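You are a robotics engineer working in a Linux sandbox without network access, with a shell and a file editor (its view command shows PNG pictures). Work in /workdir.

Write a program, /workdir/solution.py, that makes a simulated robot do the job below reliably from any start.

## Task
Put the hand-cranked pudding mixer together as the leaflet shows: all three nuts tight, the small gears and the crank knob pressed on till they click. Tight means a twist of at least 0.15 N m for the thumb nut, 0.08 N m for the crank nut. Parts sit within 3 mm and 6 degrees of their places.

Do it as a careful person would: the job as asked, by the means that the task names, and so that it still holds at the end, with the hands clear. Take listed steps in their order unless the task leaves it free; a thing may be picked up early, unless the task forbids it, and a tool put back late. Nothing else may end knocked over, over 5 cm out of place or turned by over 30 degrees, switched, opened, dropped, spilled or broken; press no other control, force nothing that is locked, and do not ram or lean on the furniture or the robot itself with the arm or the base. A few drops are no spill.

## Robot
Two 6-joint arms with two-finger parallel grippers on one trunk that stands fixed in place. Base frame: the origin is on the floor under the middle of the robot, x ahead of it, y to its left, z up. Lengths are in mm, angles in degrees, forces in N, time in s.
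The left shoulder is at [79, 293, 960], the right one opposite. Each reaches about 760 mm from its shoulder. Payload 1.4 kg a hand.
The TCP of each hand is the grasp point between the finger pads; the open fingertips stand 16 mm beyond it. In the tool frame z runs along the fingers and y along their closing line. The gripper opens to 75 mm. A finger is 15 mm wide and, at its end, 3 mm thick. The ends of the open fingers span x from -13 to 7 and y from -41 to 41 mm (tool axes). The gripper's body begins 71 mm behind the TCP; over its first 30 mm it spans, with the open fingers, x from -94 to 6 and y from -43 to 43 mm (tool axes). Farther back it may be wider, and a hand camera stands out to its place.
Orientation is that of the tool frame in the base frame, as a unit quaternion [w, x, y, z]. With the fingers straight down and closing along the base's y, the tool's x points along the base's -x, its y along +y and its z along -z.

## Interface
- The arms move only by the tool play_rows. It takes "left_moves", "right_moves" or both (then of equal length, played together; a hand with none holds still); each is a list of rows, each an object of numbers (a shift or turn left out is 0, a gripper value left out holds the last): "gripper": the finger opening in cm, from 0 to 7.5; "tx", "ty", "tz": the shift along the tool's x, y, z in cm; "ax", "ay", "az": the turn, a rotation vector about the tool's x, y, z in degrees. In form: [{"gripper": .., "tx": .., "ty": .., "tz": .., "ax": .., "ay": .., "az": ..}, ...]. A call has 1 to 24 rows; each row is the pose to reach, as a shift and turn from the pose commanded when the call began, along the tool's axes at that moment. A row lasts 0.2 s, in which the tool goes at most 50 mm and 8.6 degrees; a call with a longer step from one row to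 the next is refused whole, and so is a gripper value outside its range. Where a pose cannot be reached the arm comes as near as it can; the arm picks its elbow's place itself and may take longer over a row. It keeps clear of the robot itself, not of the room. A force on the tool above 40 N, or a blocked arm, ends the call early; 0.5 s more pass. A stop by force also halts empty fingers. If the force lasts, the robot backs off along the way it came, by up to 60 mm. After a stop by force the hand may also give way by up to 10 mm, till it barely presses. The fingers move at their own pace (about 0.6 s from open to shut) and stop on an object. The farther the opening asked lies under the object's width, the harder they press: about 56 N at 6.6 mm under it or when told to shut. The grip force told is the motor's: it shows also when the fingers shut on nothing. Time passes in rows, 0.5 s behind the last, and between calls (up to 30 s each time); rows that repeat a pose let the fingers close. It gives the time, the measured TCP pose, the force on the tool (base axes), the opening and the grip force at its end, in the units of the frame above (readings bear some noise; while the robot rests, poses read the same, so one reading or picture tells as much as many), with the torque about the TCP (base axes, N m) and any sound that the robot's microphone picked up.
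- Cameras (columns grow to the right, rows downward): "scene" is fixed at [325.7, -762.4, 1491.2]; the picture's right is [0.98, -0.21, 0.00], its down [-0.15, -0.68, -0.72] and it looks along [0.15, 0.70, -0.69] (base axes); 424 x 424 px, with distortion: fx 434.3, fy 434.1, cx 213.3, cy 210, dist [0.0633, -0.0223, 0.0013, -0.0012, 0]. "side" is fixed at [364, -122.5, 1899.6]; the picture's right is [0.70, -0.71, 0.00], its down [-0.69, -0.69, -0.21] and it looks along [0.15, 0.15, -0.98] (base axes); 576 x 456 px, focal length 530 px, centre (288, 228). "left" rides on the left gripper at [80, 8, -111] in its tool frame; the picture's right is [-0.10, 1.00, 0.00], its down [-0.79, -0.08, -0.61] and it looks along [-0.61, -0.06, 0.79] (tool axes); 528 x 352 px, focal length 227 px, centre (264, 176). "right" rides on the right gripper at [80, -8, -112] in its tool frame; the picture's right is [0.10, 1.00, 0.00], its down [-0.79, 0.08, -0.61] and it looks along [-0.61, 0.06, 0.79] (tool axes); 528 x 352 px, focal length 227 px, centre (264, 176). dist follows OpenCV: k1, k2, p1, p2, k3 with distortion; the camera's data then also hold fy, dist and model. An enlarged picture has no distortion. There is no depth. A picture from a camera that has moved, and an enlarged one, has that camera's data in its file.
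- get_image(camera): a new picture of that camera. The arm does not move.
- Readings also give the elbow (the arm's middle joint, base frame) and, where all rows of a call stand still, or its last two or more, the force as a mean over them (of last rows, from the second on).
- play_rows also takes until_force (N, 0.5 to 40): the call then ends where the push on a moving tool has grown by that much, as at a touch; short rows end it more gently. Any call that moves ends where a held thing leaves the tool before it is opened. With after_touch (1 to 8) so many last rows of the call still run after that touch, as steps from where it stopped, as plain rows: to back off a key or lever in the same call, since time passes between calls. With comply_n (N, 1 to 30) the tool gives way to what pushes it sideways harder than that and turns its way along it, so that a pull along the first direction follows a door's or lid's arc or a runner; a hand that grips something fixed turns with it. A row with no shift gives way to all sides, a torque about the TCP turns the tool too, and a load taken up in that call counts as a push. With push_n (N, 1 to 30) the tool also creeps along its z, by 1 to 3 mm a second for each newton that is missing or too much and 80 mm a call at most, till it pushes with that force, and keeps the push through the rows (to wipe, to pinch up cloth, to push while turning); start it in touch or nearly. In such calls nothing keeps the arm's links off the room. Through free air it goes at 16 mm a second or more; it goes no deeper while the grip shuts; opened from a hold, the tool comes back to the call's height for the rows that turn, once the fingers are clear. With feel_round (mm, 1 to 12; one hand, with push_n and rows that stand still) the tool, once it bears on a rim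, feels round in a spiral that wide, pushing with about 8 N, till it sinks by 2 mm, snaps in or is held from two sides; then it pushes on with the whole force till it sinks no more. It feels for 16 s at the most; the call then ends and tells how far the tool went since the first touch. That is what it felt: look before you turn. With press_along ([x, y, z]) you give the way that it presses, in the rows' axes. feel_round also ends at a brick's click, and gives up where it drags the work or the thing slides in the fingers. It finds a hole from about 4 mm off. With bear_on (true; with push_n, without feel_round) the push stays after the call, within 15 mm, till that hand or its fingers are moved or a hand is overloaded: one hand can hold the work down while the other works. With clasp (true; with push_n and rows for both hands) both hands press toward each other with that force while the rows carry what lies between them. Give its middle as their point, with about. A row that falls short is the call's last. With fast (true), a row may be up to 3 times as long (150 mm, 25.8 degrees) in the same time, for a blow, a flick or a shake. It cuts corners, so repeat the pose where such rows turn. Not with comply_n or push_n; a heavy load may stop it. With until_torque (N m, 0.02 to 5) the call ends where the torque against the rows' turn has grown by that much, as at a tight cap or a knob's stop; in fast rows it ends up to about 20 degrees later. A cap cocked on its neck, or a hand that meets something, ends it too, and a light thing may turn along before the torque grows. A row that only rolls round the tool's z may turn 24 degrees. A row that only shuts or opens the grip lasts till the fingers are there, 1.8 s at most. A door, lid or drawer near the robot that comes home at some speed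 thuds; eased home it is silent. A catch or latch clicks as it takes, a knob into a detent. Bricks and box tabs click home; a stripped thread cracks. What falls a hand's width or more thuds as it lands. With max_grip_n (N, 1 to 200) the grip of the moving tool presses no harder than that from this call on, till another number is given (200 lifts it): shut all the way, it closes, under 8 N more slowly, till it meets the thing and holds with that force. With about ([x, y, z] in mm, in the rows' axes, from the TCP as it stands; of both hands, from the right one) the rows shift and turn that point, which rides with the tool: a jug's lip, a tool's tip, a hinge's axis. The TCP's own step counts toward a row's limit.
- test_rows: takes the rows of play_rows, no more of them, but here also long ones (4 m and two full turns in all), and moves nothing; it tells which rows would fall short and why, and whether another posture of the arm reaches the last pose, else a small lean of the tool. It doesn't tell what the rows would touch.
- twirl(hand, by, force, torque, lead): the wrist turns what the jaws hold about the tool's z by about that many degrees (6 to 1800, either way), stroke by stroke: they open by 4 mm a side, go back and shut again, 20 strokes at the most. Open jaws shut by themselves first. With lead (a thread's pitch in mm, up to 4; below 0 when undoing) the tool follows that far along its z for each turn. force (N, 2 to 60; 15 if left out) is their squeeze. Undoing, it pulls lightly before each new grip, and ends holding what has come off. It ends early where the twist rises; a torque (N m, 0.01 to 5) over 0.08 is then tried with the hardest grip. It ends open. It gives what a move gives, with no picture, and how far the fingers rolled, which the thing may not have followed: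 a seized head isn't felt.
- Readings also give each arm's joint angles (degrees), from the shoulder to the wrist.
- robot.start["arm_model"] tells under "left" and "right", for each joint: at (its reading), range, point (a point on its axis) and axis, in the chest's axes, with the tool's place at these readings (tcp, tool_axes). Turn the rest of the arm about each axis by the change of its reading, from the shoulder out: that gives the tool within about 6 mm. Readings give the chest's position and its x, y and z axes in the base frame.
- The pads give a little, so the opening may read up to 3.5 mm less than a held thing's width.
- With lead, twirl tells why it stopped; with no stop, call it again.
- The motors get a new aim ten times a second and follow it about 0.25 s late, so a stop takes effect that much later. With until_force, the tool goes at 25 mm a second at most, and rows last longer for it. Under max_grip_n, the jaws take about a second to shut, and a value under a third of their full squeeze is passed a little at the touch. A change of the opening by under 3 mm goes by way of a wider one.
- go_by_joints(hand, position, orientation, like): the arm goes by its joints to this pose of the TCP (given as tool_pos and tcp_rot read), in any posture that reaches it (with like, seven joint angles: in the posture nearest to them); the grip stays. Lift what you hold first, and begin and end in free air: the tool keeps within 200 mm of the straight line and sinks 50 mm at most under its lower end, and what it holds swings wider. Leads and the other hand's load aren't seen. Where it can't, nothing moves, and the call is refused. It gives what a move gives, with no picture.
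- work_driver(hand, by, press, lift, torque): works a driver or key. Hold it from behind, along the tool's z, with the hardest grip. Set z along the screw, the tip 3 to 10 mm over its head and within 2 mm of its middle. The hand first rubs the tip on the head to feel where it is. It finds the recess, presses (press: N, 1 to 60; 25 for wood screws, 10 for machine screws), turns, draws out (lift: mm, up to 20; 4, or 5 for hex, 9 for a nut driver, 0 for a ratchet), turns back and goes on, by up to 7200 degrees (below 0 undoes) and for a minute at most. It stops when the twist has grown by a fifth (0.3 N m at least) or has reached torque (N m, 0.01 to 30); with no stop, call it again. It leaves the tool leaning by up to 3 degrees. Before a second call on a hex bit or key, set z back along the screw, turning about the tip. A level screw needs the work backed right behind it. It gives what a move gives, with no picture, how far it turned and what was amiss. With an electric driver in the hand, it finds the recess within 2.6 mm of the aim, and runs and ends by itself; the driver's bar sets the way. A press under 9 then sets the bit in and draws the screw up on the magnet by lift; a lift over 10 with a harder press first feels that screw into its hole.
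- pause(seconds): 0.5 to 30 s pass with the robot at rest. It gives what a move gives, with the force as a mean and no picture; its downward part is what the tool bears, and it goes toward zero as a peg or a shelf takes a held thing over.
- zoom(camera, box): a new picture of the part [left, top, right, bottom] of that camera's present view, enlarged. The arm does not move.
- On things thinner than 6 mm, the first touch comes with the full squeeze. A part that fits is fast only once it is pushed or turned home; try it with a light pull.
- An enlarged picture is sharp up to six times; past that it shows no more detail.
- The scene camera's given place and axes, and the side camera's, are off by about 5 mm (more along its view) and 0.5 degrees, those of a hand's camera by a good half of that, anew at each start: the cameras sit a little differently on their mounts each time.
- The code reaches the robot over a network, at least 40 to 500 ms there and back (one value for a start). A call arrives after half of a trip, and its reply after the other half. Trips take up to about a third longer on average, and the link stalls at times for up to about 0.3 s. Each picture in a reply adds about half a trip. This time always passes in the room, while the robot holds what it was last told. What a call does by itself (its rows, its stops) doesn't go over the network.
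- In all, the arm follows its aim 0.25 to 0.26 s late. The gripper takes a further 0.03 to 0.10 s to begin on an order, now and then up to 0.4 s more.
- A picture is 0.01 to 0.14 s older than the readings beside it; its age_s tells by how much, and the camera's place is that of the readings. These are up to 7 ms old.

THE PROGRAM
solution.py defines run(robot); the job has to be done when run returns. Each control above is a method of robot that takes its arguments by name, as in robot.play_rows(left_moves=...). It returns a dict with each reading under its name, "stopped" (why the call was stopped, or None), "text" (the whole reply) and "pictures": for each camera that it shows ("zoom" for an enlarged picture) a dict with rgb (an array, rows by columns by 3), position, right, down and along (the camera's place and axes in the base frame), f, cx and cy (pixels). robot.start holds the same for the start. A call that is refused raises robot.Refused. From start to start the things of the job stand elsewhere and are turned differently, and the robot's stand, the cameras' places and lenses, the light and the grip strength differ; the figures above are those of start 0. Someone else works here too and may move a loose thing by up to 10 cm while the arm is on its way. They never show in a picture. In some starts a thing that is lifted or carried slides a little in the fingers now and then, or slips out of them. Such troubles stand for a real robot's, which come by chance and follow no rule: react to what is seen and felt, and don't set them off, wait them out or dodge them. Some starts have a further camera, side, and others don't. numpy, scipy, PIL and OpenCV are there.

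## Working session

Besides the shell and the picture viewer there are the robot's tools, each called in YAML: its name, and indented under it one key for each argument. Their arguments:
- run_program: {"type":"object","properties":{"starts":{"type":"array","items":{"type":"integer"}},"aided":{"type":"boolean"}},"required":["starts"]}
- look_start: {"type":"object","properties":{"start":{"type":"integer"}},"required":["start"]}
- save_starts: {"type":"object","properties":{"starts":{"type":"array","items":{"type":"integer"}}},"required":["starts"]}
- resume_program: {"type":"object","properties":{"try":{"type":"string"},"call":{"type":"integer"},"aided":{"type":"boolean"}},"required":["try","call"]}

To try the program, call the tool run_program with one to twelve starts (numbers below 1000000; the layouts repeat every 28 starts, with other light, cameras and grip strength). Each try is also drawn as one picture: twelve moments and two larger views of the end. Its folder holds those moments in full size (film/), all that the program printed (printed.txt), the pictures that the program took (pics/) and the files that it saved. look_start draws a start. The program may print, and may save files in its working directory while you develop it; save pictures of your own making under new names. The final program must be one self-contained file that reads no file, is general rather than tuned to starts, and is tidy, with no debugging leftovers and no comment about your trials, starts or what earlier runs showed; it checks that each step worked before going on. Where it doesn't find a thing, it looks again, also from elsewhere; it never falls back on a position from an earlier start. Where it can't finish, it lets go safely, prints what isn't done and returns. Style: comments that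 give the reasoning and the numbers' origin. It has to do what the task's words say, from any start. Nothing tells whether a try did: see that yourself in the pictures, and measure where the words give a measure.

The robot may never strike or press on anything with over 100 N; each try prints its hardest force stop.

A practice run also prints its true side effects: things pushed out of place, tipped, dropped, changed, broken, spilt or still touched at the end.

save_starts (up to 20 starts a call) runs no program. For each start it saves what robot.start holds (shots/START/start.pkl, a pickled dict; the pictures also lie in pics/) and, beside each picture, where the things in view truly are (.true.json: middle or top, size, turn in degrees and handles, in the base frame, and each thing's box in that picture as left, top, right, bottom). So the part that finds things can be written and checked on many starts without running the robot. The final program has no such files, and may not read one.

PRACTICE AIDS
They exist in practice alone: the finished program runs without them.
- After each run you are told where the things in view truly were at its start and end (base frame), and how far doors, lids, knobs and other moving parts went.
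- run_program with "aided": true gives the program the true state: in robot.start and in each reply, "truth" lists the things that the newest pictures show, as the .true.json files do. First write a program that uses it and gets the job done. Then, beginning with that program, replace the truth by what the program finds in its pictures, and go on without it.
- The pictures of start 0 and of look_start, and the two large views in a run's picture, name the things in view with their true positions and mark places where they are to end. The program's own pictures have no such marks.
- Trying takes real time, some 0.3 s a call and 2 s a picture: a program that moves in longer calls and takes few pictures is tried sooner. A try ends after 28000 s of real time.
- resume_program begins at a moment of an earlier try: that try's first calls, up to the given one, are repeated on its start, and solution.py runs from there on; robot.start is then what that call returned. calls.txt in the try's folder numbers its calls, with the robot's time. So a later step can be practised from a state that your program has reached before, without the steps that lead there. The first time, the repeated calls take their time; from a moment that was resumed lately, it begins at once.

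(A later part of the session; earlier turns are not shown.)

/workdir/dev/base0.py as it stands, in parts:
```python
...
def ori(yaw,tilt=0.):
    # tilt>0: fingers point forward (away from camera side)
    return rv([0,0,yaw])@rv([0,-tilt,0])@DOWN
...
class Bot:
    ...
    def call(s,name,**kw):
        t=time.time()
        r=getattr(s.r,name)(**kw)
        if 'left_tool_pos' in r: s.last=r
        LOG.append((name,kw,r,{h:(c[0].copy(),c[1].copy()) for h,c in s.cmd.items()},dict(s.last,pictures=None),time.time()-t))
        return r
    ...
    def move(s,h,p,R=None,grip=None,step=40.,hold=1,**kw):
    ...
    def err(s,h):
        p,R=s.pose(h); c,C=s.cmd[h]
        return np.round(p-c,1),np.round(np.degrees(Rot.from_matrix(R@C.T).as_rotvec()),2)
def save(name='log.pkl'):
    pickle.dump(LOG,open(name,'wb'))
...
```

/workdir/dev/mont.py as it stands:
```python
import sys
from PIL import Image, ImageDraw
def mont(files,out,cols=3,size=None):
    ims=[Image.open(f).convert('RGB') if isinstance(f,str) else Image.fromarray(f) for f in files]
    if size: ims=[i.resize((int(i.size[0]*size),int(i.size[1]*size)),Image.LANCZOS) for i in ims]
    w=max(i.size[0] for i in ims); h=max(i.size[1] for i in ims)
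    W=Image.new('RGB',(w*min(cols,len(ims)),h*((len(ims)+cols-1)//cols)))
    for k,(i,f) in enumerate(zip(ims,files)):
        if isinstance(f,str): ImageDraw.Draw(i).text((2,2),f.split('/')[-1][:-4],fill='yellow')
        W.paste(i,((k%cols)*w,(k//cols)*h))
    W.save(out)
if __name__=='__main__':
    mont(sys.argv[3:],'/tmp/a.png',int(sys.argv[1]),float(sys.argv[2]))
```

run_program:
  starts: [0]

```text
start 0: the program ran to its end; ended at 27 s after 60 calls; force stops 0; side effects: none; picture: runs/004_start0/film.png
truly, at the start (base frame, mm): mixer bowl middle [646.0, 94.0, 776.0], turned -92.0 degrees; wire beater middle [671.0, -197.0, 776.0], turned -117.0 degrees; wire beater middle [458.0, -96.0, 776.0], turned 52.0 degrees; gear bridge middle [445.0, 408.0, 751.0], turned -85.0 degrees; large gear middle [659.0, -105.0, 741.0], turned 22.0 degrees; gear cover middle [532.0, -217.0, 735.0], turned 47.0 degrees; crank arm middle [508.0, -391.0, 731.0], turned 119.0 degrees; splash lid middle [539.0, 448.0, 738.0], turned -85.0 degrees; splash lid middle [637.0, 457.0, 738.0], turned -85.0 degrees; small gear middle [419.0, 126.0, 728.0], turned 82.0 degrees; small gear middle [491.0, 91.0, 728.0], turned 157.0 degrees; thumb nut middle [404.0, -22.0, 727.0], turned 54.0 degrees; thumb nut middle [740.0, -190.0, 727.0], turned 170.0 degrees; crank nut middle [462.0, 227.0, 726.0], turned -29.0 degrees; crank knob middle [513.0, 164.0, 738.0], turned -24.0 degrees; grey lid tray middle [550.0, 417.0, 726.0], turned -85.0 degrees
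truly, at the end (base frame, mm): mixer bowl middle [646.0, 94.0, 776.0], turned -92.0 degrees; wire beater middle [671.0, -197.0, 776.0], turned -117.0 degrees; wire beater middle [458.0, -96.0, 776.0], turned 52.0 degrees; gear bridge middle [445.0, 408.0, 751.0], turned -85.0 degrees; large gear middle [659.0, -105.0, 741.0], turned 22.0 degrees; gear cover middle [532.0, -217.0, 735.0], turned 47.0 degrees; crank arm middle [508.0, -391.0, 731.0], turned 119.0 degrees; splash lid middle [539.0, 448.0, 738.0], turned -85.0 degrees; splash lid middle [637.0, 457.0, 738.0], turned -85.0 degrees; small gear middle [419.0, 126.0, 728.0], turned 82.0 degrees; small gear middle [491.0, 91.0, 728.0], turned 157.0 degrees; thumb nut middle [404.0, -22.0, 727.0], turned 54.0 degrees; thumb nut middle [740.0, -190.0, 727.0], turned 170.0 degrees; crank nut middle [462.0, 227.0, 726.0], turned -29.0 degrees; crank knob middle [513.0, 164.0, 738.0], turned -24.0 degrees; grey gear tray middle [548.0, -196.0, 732.0], turned -90.0 degrees
```

```bash
cd /workdir; R=$(ls -d runs/*|tail -1); echo $R; ls $R/pics/*.png | xargs -n1 basename | tr '\n' ' '; python3 dev/mont.py 3 1 $(ls $R/pics/*.png | grep -v 000_ | head -12); cp /tmp/a.png /tmp/b.png;  python3 dev/mont.py 3 1 $(ls $R/pics/*.png | grep -v 000_ | tail -n +13| head -12)
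```

```text
runs/004_start0
000_left.png 000_right.png 000_scene.png 000_side.png 002_left.png 003_zoom.png 004_zoom.png 005_zoom.png 007_left.png 008_zoom.png 011_left.png 012_zoom.png 013_zoom.png 015_left.png 016_zoom.png 017_zoom.png 018_zoom.png 021_left.png 022_zoom.png 024_zoom.png 025_zoom.png 027_left.png 028_zoom.png 029_zoom.png 030_zoom.png 031_zoom.png 032_zoom.png 033_zoom.png 039_right.png 040_zoom.png 041_zoom.png 045_right.png 046_zoom.png 047_zoom.png 048_zoom.png 049_zoom.png 050_zoom.png 051_zoom.png 052_zoom.png 053_zoom.png 054_zoom.png 055_zoom.png 056_zoom.png 057_zoom.png 058_zoom.png 059_zoom.png 060_zoom.png 061_zoom.png 062_zoom.png 063_zoom.png 064_zoom.png 
```

View /tmp/b.png

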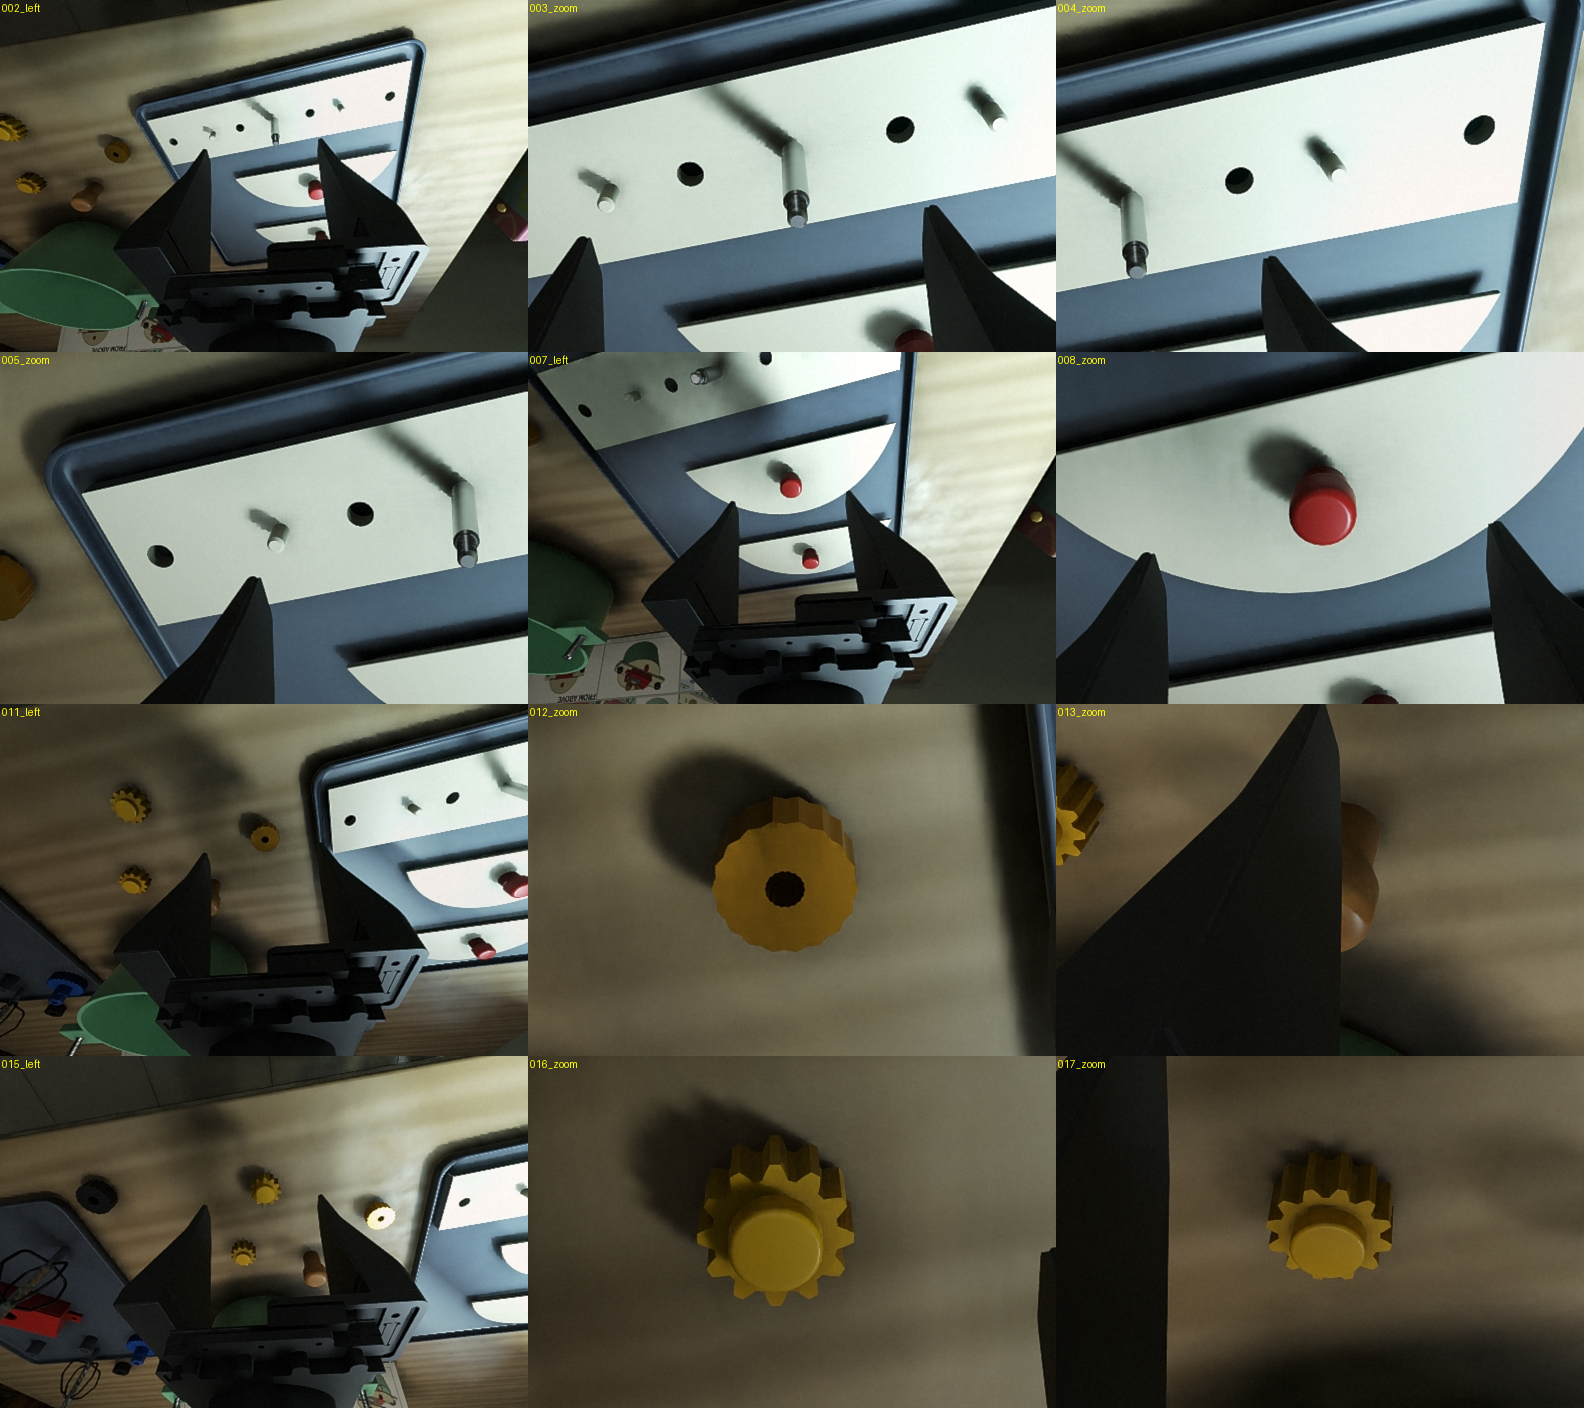

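View /tmp/a.png

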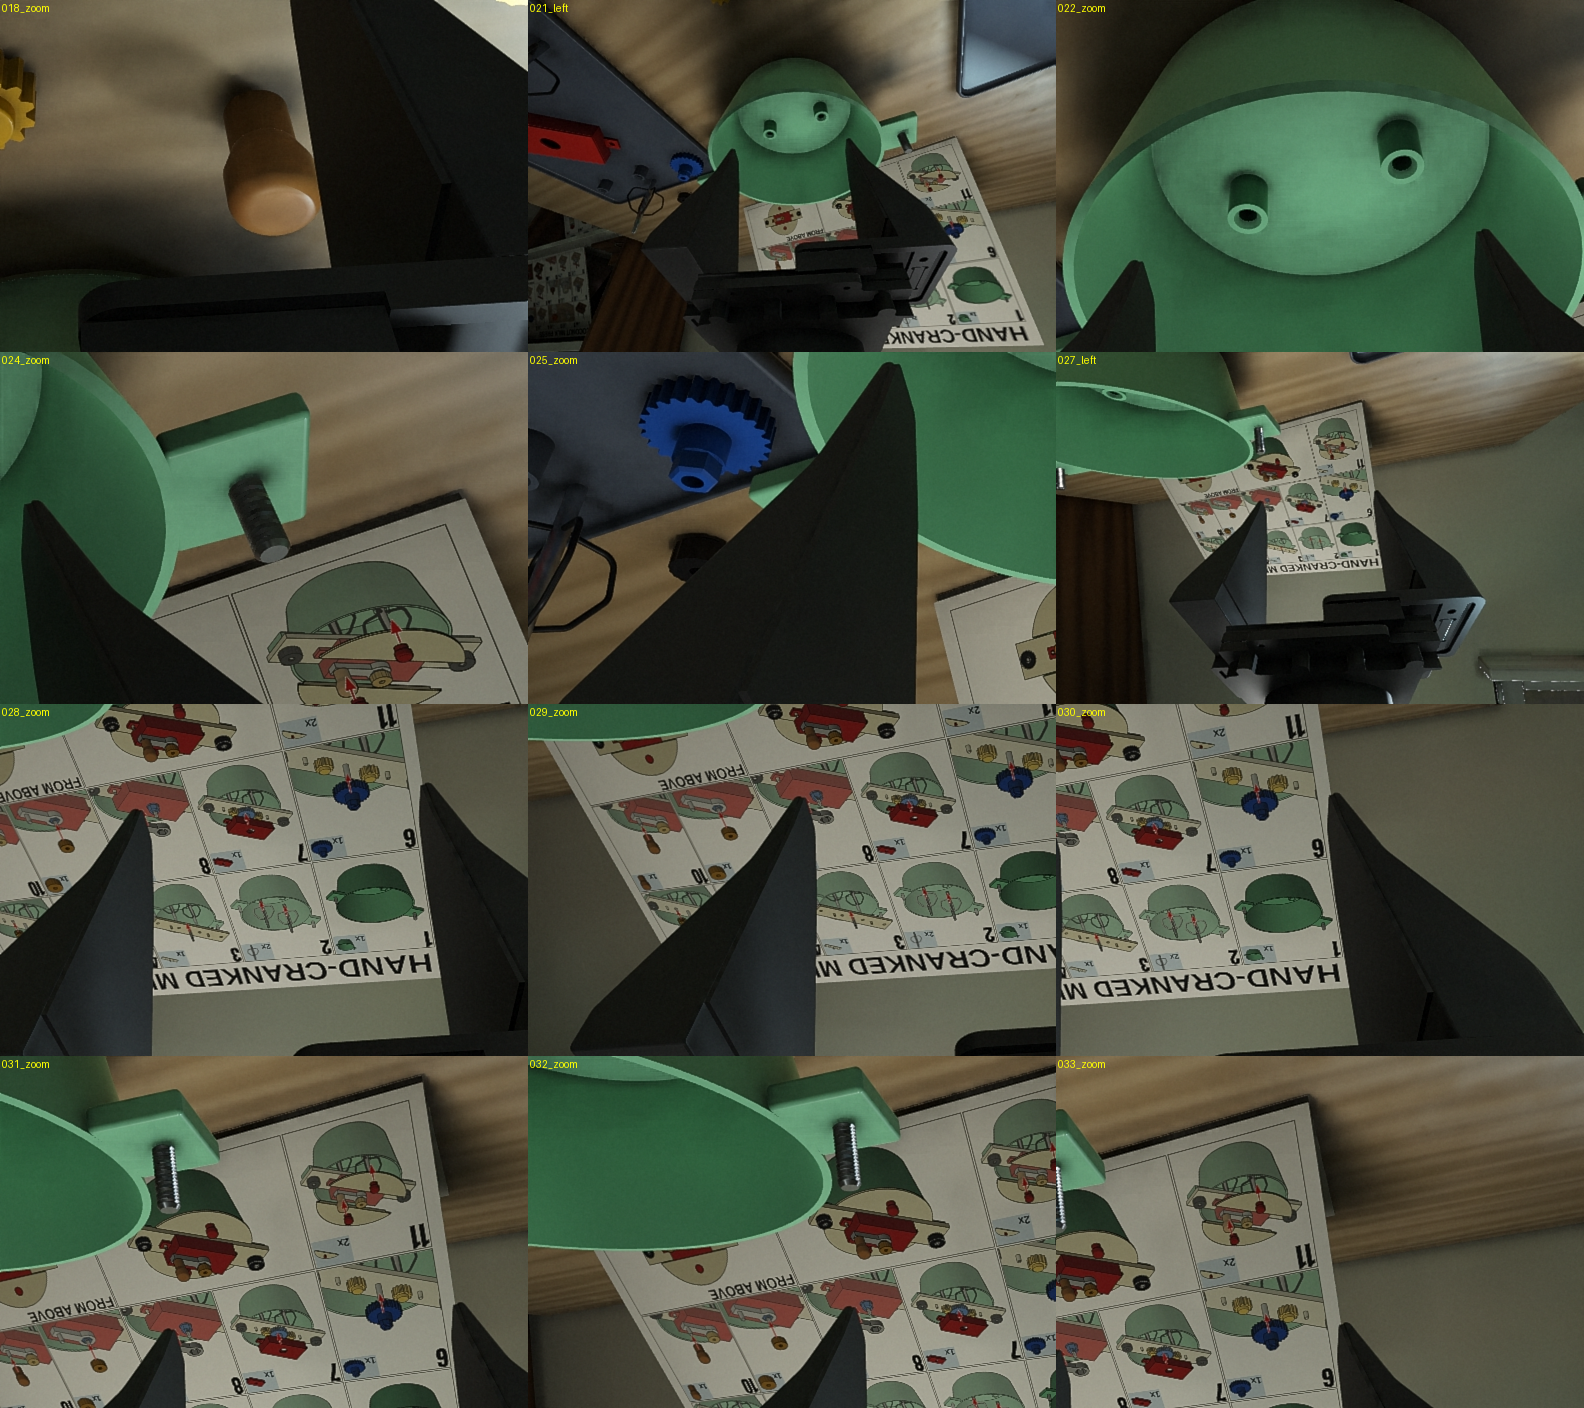

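```bash
cd /workdir; R=runs/004_start0; python3 dev/mont.py 3 1 $(for i in 039 040 041 046 047 048 051 053 055 057 058 059; do ls $R/pics/${i}*.png; done)
```

```text
(no output)
```

View /tmp/a.png

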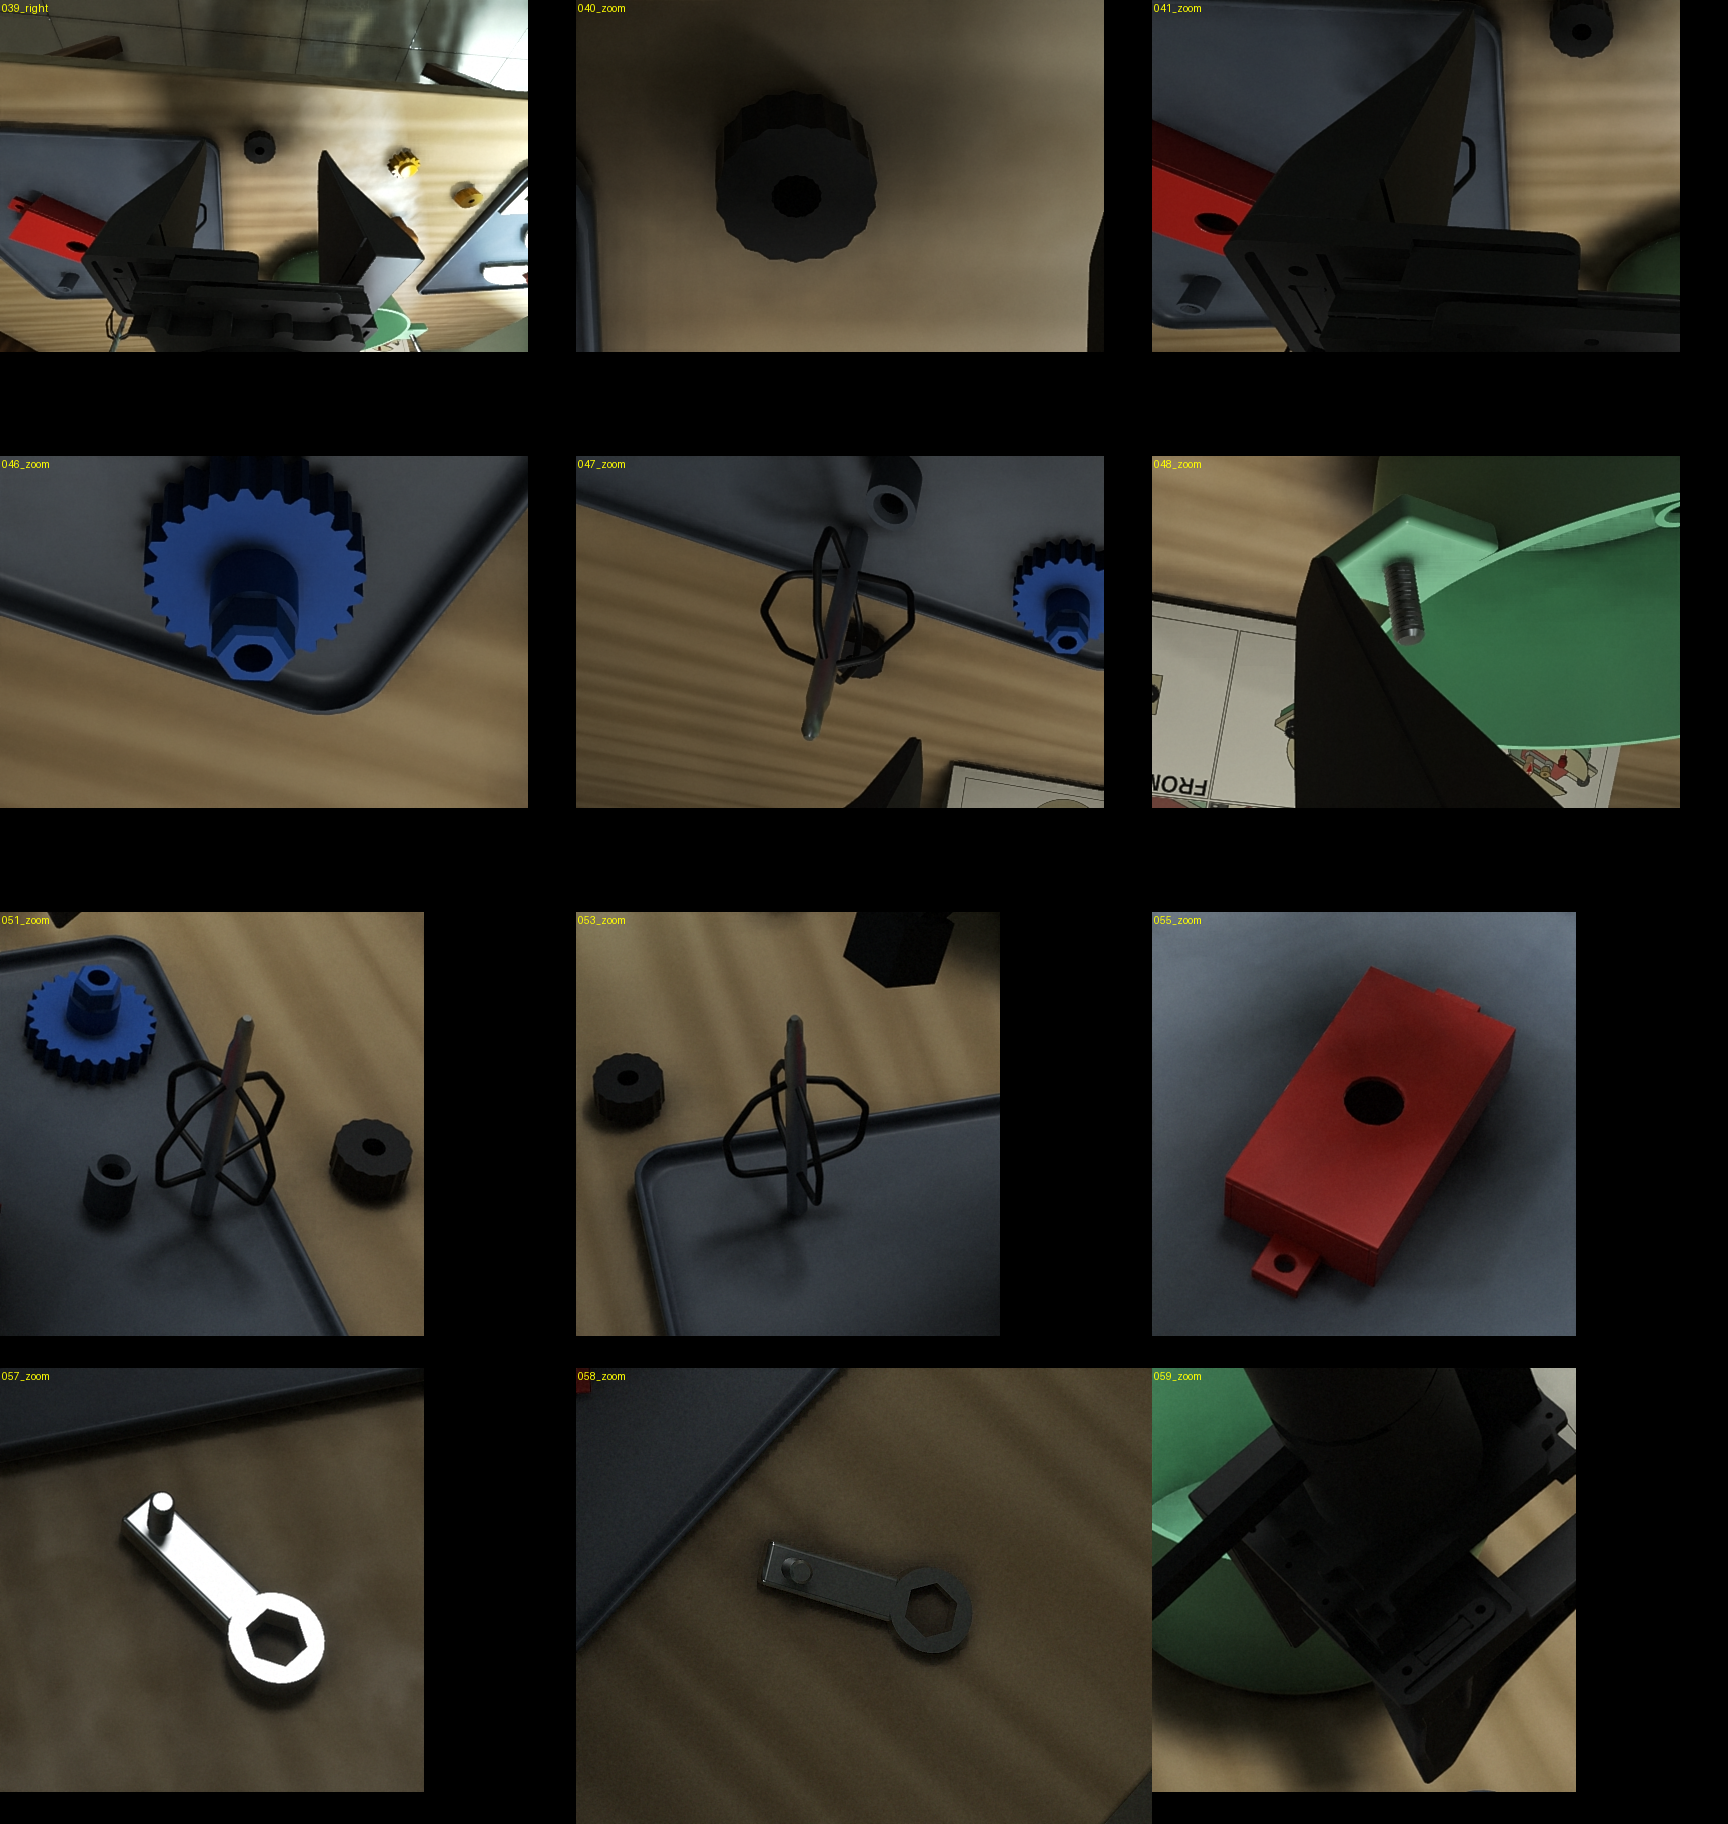

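```bash
cd /workdir; cat dev/base0.py - > solution.py <<'EOF'
def run(robot):
    b=Bot(robot)
    def show(h,r):
        print(r['time'],b.err(h),r[h+'_tool_pos'],r[h+'_contact_force'],r.get(h+'_mean force'),r[h+'_moment'],r[h+'_grip_width'],r[h+'_grip_force'], [l for l in r['text'].split('\n') if not l.startswith(('left','right','chest','time'))])
    def look(h):
        r=b.call('get_image',camera=h)
        print([ (t['centre'],t['yaw'],t['tilt']) for t in r['truth'] if 'bowl' in t['name']])
    try:
        h='left'
        # start 2: bowl at 549,99 ; grip on the rim where the tangent is radial
        c=np.array([549,99.]); yaw=-8
        n=np.array([-np.sin(np.radians(yaw)),np.cos(np.radians(yaw))])
        yaw=-45; n=np.array([-np.sin(np.radians(yaw)),np.cos(np.radians(yaw))])
        g=c-92*n
        show(h,b.move(h,[g[0],g[1],880],ori(yaw,15),grip=40,hold=3)); look(h)
        show(h,b.move(h,[g[0],g[1],830],ori(yaw,15),grip=40,hold=3)); look(h)
        show(h,b.move(h,[g[0],g[1],800],ori(yaw,15),grip=40,hold=3,step=10)); look(h)
        show(h,b.move(h,[g[0],g[1],800],ori(yaw,15),grip=0,hold=5)); look(h)
        show(h,b.move(h,[g[0],g[1],840],ori(yaw,15),hold=5,step=5)); look(h); b.call('get_image',camera='scene')
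        show(h,b.call('pause',seconds=2))
        show(h,b.move(h,[g[0]-70,g[1],840],ori(yaw,15),hold=5,step=10)); look(h)
        show(h,b.move(h,[g[0]-70,g[1],802],ori(yaw,15),hold=5,step=5)); look(h)
        show(h,b.move(h,[g[0]-70,g[1],802],ori(yaw,15),grip=40,hold=5,step=5)); look(h)
        show(h,b.move(h,[g[0]-70,g[1],880],ori(yaw,15),hold=5,step=20)); look(h)
        p=np.array([400,150,880.])
        show(h,b.move(h,p,ori(0,0),hold=0))
        for i in range(4): show(h,b.call('pause',seconds=1))
        show(h,b.call('pause',seconds=5))
        for ax in range(3):
            for d in (1,1,1,1,-1,-1,-1,-1,-1,-1):
                p[ax]+=d; show(h,b.move(h,p,ori(0,0),hold=1))
    finally: save()
EOF
```

```text
(no output)
```

run_program:
  starts: [2]
  aided: true

```text
start 2: the program ran to its end; ended at 78 s after 56 calls; force stops 0; side effects: none; picture: runs/005_start2/film.png
truly, at the start (base frame, mm): mixer bowl middle [549.0, 99.0, 776.0], turned -90.0 degrees; wire beater middle [616.0, -82.0, 772.0], turned -59.0 degrees; wire beater middle [322.0, -326.0, 776.0], turned -131.0 degrees; gear bridge middle [382.0, 428.0, 751.0], turned -85.0 degrees; large gear middle [673.0, -215.0, 737.0], turned -26.0 degrees; gear cover middle [442.0, -217.0, 735.0], turned 117.0 degrees; crank arm middle [591.0, -408.0, 731.0], turned -11.0 degrees; splash lid middle [476.0, 469.0, 738.0], turned -85.0 degrees; splash lid middle [574.0, 477.0, 738.0], turned -85.0 degrees; small gear middle [280.0, -150.0, 728.0], turned 27.0 degrees; small gear middle [375.0, 66.0, 728.0], turned -178.0 degrees; thumb nut middle [570.0, -307.0, 731.0], turned -76.0 degrees; thumb nut middle [308.0, -41.0, 727.0], turned 119.0 degrees; crank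 nut middle [304.0, 227.0, 726.0], turned 118.0 degrees; crank knob middle [383.0, 146.0, 738.0], turned -130.0 degrees; grey gear tray middle [448.0, -196.0, 732.0], turned -90.0 degrees
truly, at the end (base frame, mm): mixer bowl middle [465.0, 82.0, 776.0], turned -92.0 degrees; wire beater middle [616.0, -82.0, 772.0], turned -59.0 degrees; wire beater middle [322.0, -326.0, 776.0], turned -131.0 degrees; gear bridge middle [382.0, 428.0, 751.0], turned -85.0 degrees; large gear middle [673.0, -215.0, 737.0], turned -26.0 degrees; gear cover middle [442.0, -217.0, 735.0], turned 117.0 degrees; crank arm middle [591.0, -408.0, 731.0], turned -11.0 degrees; splash lid middle [476.0, 469.0, 738.0], turned -85.0 degrees; splash lid middle [574.0, 477.0, 738.0], turned -85.0 degrees; small gear middle [280.0, -150.0, 728.0], turned 27.0 degrees; small gear middle [375.0, 66.0, 728.0], turned -178.0 degrees; thumb nut middle [570.0, -307.0, 731.0], turned -76.0 degrees; thumb nut middle [308.0, -41.0, 727.0], turned 119.0 degrees; crank nut middle [304.0, 227.0, 726.0], turned 118.0 degrees; crank knob middle [383.0, 146.0, 738.0], turned -130.0 degrees; grey gear tray middle [448.0, -196.0, 732.0], turned -90.0 degrees
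 []
59.1 (array([-1.9, -0.8,  0. ]), array([0.  , 0.23, 0.11])) [396.1, 152.2, 880.0] [3.4, -0.3, -0.6] None [0.0, 0.05, 0.04] 39.7 0.1 []
60.2 (array([-1.4, -0.8, -0.7]), array([0.  , 0.23, 0.11])) [396.6, 153.2, 879.3] [2.0, -1.1, -1.0] None [0.01, 0.06, -0.01] 39.7 0.0 []
61.3 (array([-0.5, -0.8,  0.3]), array([-0.11, -0.  ,  0.  ])) [397.5, 152.2, 880.3] [-1.2, 0.1, -1.3] None [0.0, 0.04, 0.03] 39.7 0.0 []
62.5 (array([-0.8, -0.7,  0.4]), array([-0.11, -0.  , -0.11])) [397.2, 151.3, 880.4] [-2.4, 1.3, 0.2] None [-0.01, 0.03, 0.0] 39.7 0.1 []
63.6 (array([-0.3, -0.2,  0.1]), array([-0.11, -0.  , -0.11])) [397.7, 150.8, 880.1] [-2.7, 0.6, 0.7] None [0.04, -0.02, 0.04] 39.7 0.0 []
64.7 (array([-0.3, -0.9, -0.1]), array([-0.11, -0.  , -0.34])) [397.7, 149.1, 879.9] [-2.0, 0.9, -0.3] None [0.01, 0.01, -0.02] 39.7 0.0 []
65.8 (array([-0.3, -0.5,  0. ]), array([-0.23, -0.11, -0.34])) [397.7, 148.5, 880.0] [-2.8, 1.3, -0.9] None [0.03, 0.0, -0.02] 39.7 0.0 []
66.9 (array([-0.2,  0.5,  0.1]), array([-0.23, -0.11, -0.34])) [397.8, 148.5, 880.1] [-2.0, 0.9, -0.1] None [-0.03, -0.05, 0.01] 39.7 0.0 []
68.0 (array([1. , 0.4, 0.7]), array([-0.23, -0.34, -0.23])) [399.0, 148.4, 881.7] [-2.3, 1.1, -0.4] None [0.02, -0.01, -0.01] 39.7 0.1 []
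69.2 (array([ 1.1,  0.4, -0.3]), array([-0.23, -0.34, -0.23])) [399.1, 148.4, 881.7] [-1.5, 0.4, 0.5] None [0.01, -0.02, -0.03] 39.7 0.0 []
70.3 (array([ 1.8, -0.2, -0.4]), array([-0.34, -0.34, -0.34])) [399.8, 147.8, 882.6] [-2.0, 1.1, -0.4] None [0.02, -0.03, -0.02] 39.7 0.1 []
71.4 (array([ 1.2,  0.2, -1. ]), array([-0.23, -0.23, -0.34])) [399.2, 148.2, 883.0] [-0.3, 1.2, -1.5] None [0.0, -0.02, -0.05] 39.7 0.0 []
72.5 (array([ 1.1, -0.3, -0.1]), array([-0.23, -0.23, -0.34])) [399.1, 147.7, 882.9] [0.6, 0.4, -0.4] None [0.03, -0.01, -0.02] 39.7 0.0 []
73.6 (array([-0.7,  0. , -0.3]), array([-0.11, -0.  , -0.34])) [397.3, 148.0, 881.7] [2.0, -0.3, 0.5] None [0.04, 0.03, 0.0] 39.7 0.0 []
74.8 (array([-0.6, -0.4,  0.4]), array([-0.11, -0.  , -0.34])) [397.4, 147.6, 881.4] [0.9, 0.2, 0.7] None [-0.02, 0.01, 0.0] 39.7 0.0 []
75.9 (array([ 0.1, -0.2,  1. ]), array([-0.23, -0.11, -0.23])) [398.1, 147.8, 881.0] [0.5, -0.4, 0.5] None [0.01, 0.01, -0.01] 39.7 0.0 []
77.0 (array([-0.4, -0.4,  0.8]), array([-0.11, -0.  , -0.23])) [397.6, 147.6, 879.8] [0.8, 0.3, 1.5] None [-0.01, 0.02, -0.03] 39.7 0.0 []
78.1 (array([-0.5, -0.4,  1.8]), array([-0.11, -0.  , -0.23])) [397.5, 147.6, 879.8] [0.0, 0.3, 0.9] None [-0.01, 0.01, 0.02] 39.7 0.0 []
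```

```bash
cd /workdir; R=$(ls -d runs/*|tail -1); echo $R; cat $R/printed.txt | sed 's/array//g; s/  */ /g'; python3 dev/mont.py 3 0.8 $(ls $R/pics/*.png | grep -v 000_ | head -9)
```

```text
runs/005_start2
2.5 (([-1.9, 1.1, 0.3]), ([-0.24, -0.18, 0.3 ])) [482.0, 35.0, 880.3] [-5.8, 3.0, -1.4] [-4.15, 2.71, -0.73] [0.01, -0.04, 0.05] 40.0 0.0 []
[([549.0, 99.0, 776.0], -90.0, 0)]
4.5 (([-3.4, 1.1, -1.6]), ([0.08, 0.3 , 0.28])) [480.5, 35.0, 828.4] [1.9, -0.5, 1.0] [0.98, -0.38, 0.38] [0.03, 0.0, 0.05] 40.0 0.0 []
[([549.0, 99.0, 776.0], -90.0, 0)]
6.9 (([-0.4, 2.3, 1.6]), ([0.01, 0.09, 0.19])) [483.5, 36.2, 801.6] [-1.1, 0.9, 0.6] [-1.94, 1.07, 0.96] [0.05, 0.02, 0.02] 40.0 0.1 []
[([549.0, 99.0, 776.0], -90.0, 0)]
9.4 (([1.7, 4.3, 5.2]), ([ 1.77, -1.26, 0.58])) [485.6, 38.2, 805.2] [-2.4, -4.6, 8.4] [-3.54, -2.54, 6.98] [1.06, -0.9, 0.17] 4.2 56.3 []
[([551.0, 100.0, 779.0], -90.0, 2)]
13.2 (([-5. , -0.7, -5.2]), ([-0.45, 1.63, -0.1 ])) [478.9, 33.2, 834.8] [2.9, -0.9, -5.3] [3.09, -1.72, -5.29] [-0.22, 0.2, -0.02] 3.3 56.7 []
[([545.0, 91.0, 791.0], -93.0, 12)]
16.5 (([-5.1, -0.8, -5.1]), ([-0.55, 1.67, -0.12])) [478.8, 33.1, 834.9] [3.7, -1.6, -4.3] [3.44, -1.86, -4.86] [-0.22, 0.2, 0.0] 3.3 57.1 []
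19.6 (([-7.9, 0.3, -5.1]), ([-0.74, 2.36, -0.31])) [406.0, 34.2, 834.9] [2.1, -1.7, -4.1] [3.26, -2.26, -5.03] [-0.24, 0.31, -0.01] 3.3 57.7 []
[([472.0, 91.0, 790.0], -93.0, 12)]
23.3 (([-8.6, -8.3, 9.3]), ([-1.63, 1.26, 0.14])) [405.3, 25.6, 811.3] [-8.1, -7.1, 15.4] [-8.47, -7.23, 15.98] [1.26, -0.88, 0.16] 5.1 57.3 []
[([469.0, 85.0, 782.0], -90.0, 5)]
27.0 (([-8.7, -9.4, 16. ]), ([-0.65, 0.36, 0.32])) [405.2, 24.5, 818.0] [-2.8, 1.7, 0.8] [-2.66, 1.31, 0.37] [-0.02, 0.01, -0.02] 39.7 0.0 []
[([466.0, 81.0, 776.0], -91.0, 0)]
29.8 (([ 1.2, -0.1, -1.7]), ([-0.4 , 0.24, -0.02])) [415.1, 33.8, 878.3] [0.3, 0.2, -1.2] [-0.19, 0.12, -0.94] [-0.08, -0.01, 0.01] 39.7 0.1 []
[([465.0, 82.0, 776.0], -92.0, 0)]
32.0 (([-0.3, -2.7, -1.7]), ([-0.23, -0.11, -0.46])) [399.7, 147.3, 878.3] [2.7, -0.3, -0.8] None [-0.06, -0.02, -0.08] 39.7 0.1 []
33.8 (([ 0. , -2.3, -1.7]), ([-0.23, -0.11, -0.34])) [400.0, 147.7, 878.3] [-0.1, -0.1, 0.5] [0.42, -0.17, -0.74] [0.0, 0.0, -0.01] 39.7 0.1 []
35.5 (([ 0. , -2.3, -1.7]), ([-0.23, -0.11, -0.34])) [400.0, 147.7, 878.3] [1.0, -0.9, -0.3] [0.73, -0.2, -0.45] [0.01, 0.0, -0.01] 39.7 0.0 []
37.2 (([ 0. , -2.3, -1.6]), ([-0.23, -0.11, -0.34])) [400.0, 147.7, 878.4] [0.1, -1.1, -0.1] [0.63, -0.02, -0.58] [0.0, 0.01, -0.01] 39.7 0.1 []
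38.9 (([ 0.1, -2.3, -1.5]), ([-0.23, -0.11, -0.34])) [400.1, 147.7, 878.5] [0.5, 0.3, -0.9] [0.77, -0.07, -0.23] [-0.04, -0.02, -0.03] 39.7 0.0 []
44.6 (([ 0.1, -2.4, -1.4]), ([-0.23, -0.23, -0.34])) [400.1, 147.6, 878.6] [0.4, 0.0, -1.1] [0.66, -0.07, -0.54] [0.0, -0.02, -0.04] 39.7 0.2 []
45.7 (([ 0. , -1.5, -1.1]), ([-0.23, -0.23, -0.23])) [401.0, 148.5, 878.9] [-0.9, 0.8, 0.1] None [0.02, -0.02, 0.0] 39.7 0.0 []
46.8 (([ 0.5, -2.1, 0.3]), ([-0.34, -0.46, -0.23])) [402.5, 147.9, 880.3] [-4.0, 1.2, -1.4] None [-0.04, 0.01, -0.01] 39.7 0.0 []
47.9 (([ 1. , -2.1, -0.4]), ([-0.34, -0.46, -0.11])) [404.0, 147.9, 879.6] [-2.7, 1.2, 0.1] None [-0.04, 0.01, 0.01] 39.7 0.2 []
49.0 (([ 0.5, -1.3, 0.3]), ([-0.34, -0.34, -0. ])) [404.5, 148.7, 880.3] [-2.6, 1.5, -0.2] None [-0.02, -0.04, 0.03] 39.7 0.1 []
50.2 (([ 0.2, -1.5, 0.1]), ([-0.23, -0.23, -0.11])) [403.2, 148.5, 880.1] [1.9, -1.2, -0.3] None [0.0, -0.01, -0.01] 39.7 0.0 []
51.3 (([-0.9, -0.4, -1.4]), ([-0.11, 0.11, 0. ])) [401.1, 149.6, 878.6] [2.9, -0.2, 0.2] None [0.03, 0.01, 0.01] 39.7 0.0 []
52.4 (([-0.4, -0.9, -1.1]), ([-0.11, 0.23, -0.11])) [400.6, 149.1, 878.9] [3.0, -0.3, 0.2] None [0.03, 0.0, 0.03] 39.7 0.1 []
53.5 (([-0.9, 0.1, -1. ]), ([ 0. , 0.23, -0.11])) [399.1, 150.1, 879.0] [2.7, -2.3, -0.4] None [0.02, -0.01, 0.0] 39.7 0.2 []
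54.6 (([-0.9, -0.1, -0.9]), ([ 0. , 0.23, -0.11])) [398.1, 149.9, 879.1] [3.8, 0.6, -0.6] None [0.01, 0.01, -0.01] 39.7 0.1 []
55.8 (([-0.5, 0.4, -0.8]), ([ 0. , 0.34, -0.11])) [397.5, 150.4, 879.2] [1.2, 0.5, -1.3] None [-0.01, 0.05, -0.01] 39.7 0.0 []
56.9 (([-0.1, -0.1, -0.8]), ([0. , 0.23, 0. ])) [397.9, 150.9, 879.2] [2.9, -0.7, 0.3] None [0.01, 0.05, 0.02] 39.7 0.1 []
58.0 (([-0.6, -0.3, -0.4]), ([0. , 0.23, 0. ])) [397.4, 151.7, 879.6] [2.6, -1.9, -0.1] None [0.02, 0.01, 0.0] 39.7 0.1 []
59.1 (([-1.9, -0.8, 0. ]), ([0. , 0.23, 0.11])) [396.1, 152.2, 880.0] [3.4, -0.3, -0.6] None [0.0, 0.05, 0.04] 39.7 0.1 []
60.2 (([-1.4, -0.8, -0.7]), ([0. , 0.23, 0.11])) [396.6, 153.2, 879.3] [2.0, -1.1, -1.0] None [0.01, 0.06, -0.01] 39.7 0.0 []
61.3 (([-0.5, -0.8, 0.3]), ([-0.11, -0. , 0. ])) [397.5, 152.2, 880.3] [-1.2, 0.1, -1.3] None [0.0, 0.04, 0.03] 39.7 0.0 []
62.5 (([-0.8, -0.7, 0.4]), ([-0.11, -0. , -0.11])) [397.2, 151.3, 880.4] [-2.4, 1.3, 0.2] None [-0.01, 0.03, 0.0] 39.7 0.1 []
63.6 (([-0.3, -0.2, 0.1]), ([-0.11, -0. , -0.11])) [397.7, 150.8, 880.1] [-2.7, 0.6, 0.7] None [0.04, -0.02, 0.04] 39.7 0.0 []
64.7 (([-0.3, -0.9, -0.1]), ([-0.11, -0. , -0.34])) [397.7, 149.1, 879.9] [-2.0, 0.9, -0.3] None [0.01, 0.01, -0.02] 39.7 0.0 []
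65.8 (([-0.3, -0.5, 0. ]), ([-0.23, -0.11, -0.34])) [397.7, 148.5, 880.0] [-2.8, 1.3, -0.9] None [0.03, 0.0, -0.02] 39.7 0.0 []
66.9 (([-0.2, 0.5, 0.1]), ([-0.23, -0.11, -0.34])) [397.8, 148.5, 880.1] [-2.0, 0.9, -0.1] None [-0.03, -0.05, 0.01] 39.7 0.0 []
68.0 (([1. , 0.4, 0.7]), ([-0.23, -0.34, -0.23])) [399.0, 148.4, 881.7] [-2.3, 1.1, -0.4] None [0.02, -0.01, -0.01] 39.7 0.1 []
69.2 (([ 1.1, 0.4, -0.3]), ([-0.23, -0.34, -0.23])) [399.1, 148.4, 881.7] [-1.5, 0.4, 0.5] None [0.01, -0.02, -0.03] 39.7 0.0 []
70.3 (([ 1.8, -0.2, -0.4]), ([-0.34, -0.34, -0.34])) [399.8, 147.8, 882.6] [-2.0, 1.1, -0.4] None [0.02, -0.03, -0.02] 39.7 0.1 []
71.4 (([ 1.2, 0.2, -1. ]), ([-0.23, -0.23, -0.34])) [399.2, 148.2, 883.0] [-0.3, 1.2, -1.5] None [0.0, -0.02, -0.05] 39.7 0.0 []
72.5 (([ 1.1, -0.3, -0.1]), ([-0.23, -0.23, -0.34])) [399.1, 147.7, 882.9] [0.6, 0.4, -0.4] None [0.03, -0.01, -0.02] 39.7 0.0 []
73.6 (([-0.7, 0. , -0.3]), ([-0.11, -0. , -0.34])) [397.3, 148.0, 881.7] [2.0, -0.3, 0.5] None [0.04, 0.03, 0.0] 39.7 0.0 []
74.8 (([-0.6, -0.4, 0.4]), ([-0.11, -0. , -0.34])) [397.4, 147.6, 881.4] [0.9, 0.2, 0.7] None [-0.02, 0.01, 0.0] 39.7 0.0 []
75.9 (([ 0.1, -0.2, 1. ]), ([-0.23, -0.11, -0.23])) [398.1, 147.8, 881.0] [0.5, -0.4, 0.5] None [0.01, 0.01, -0.01] 39.7 0.0 []
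77.0 (([-0.4, -0.4, 0.8]), ([-0.11, -0. , -0.23])) [397.6, 147.6, 879.8] [0.8, 0.3, 1.5] None [-0.01, 0.02, -0.03] 39.7 0.0 []
78.1 (([-0.5, -0.4, 1.8]), ([-0.11, -0. , -0.23])) [397.5, 147.6, 879.8] [0.0, 0.3, 0.9] None [-0.01, 0.01, 0.02] 39.7 0.0 []
```

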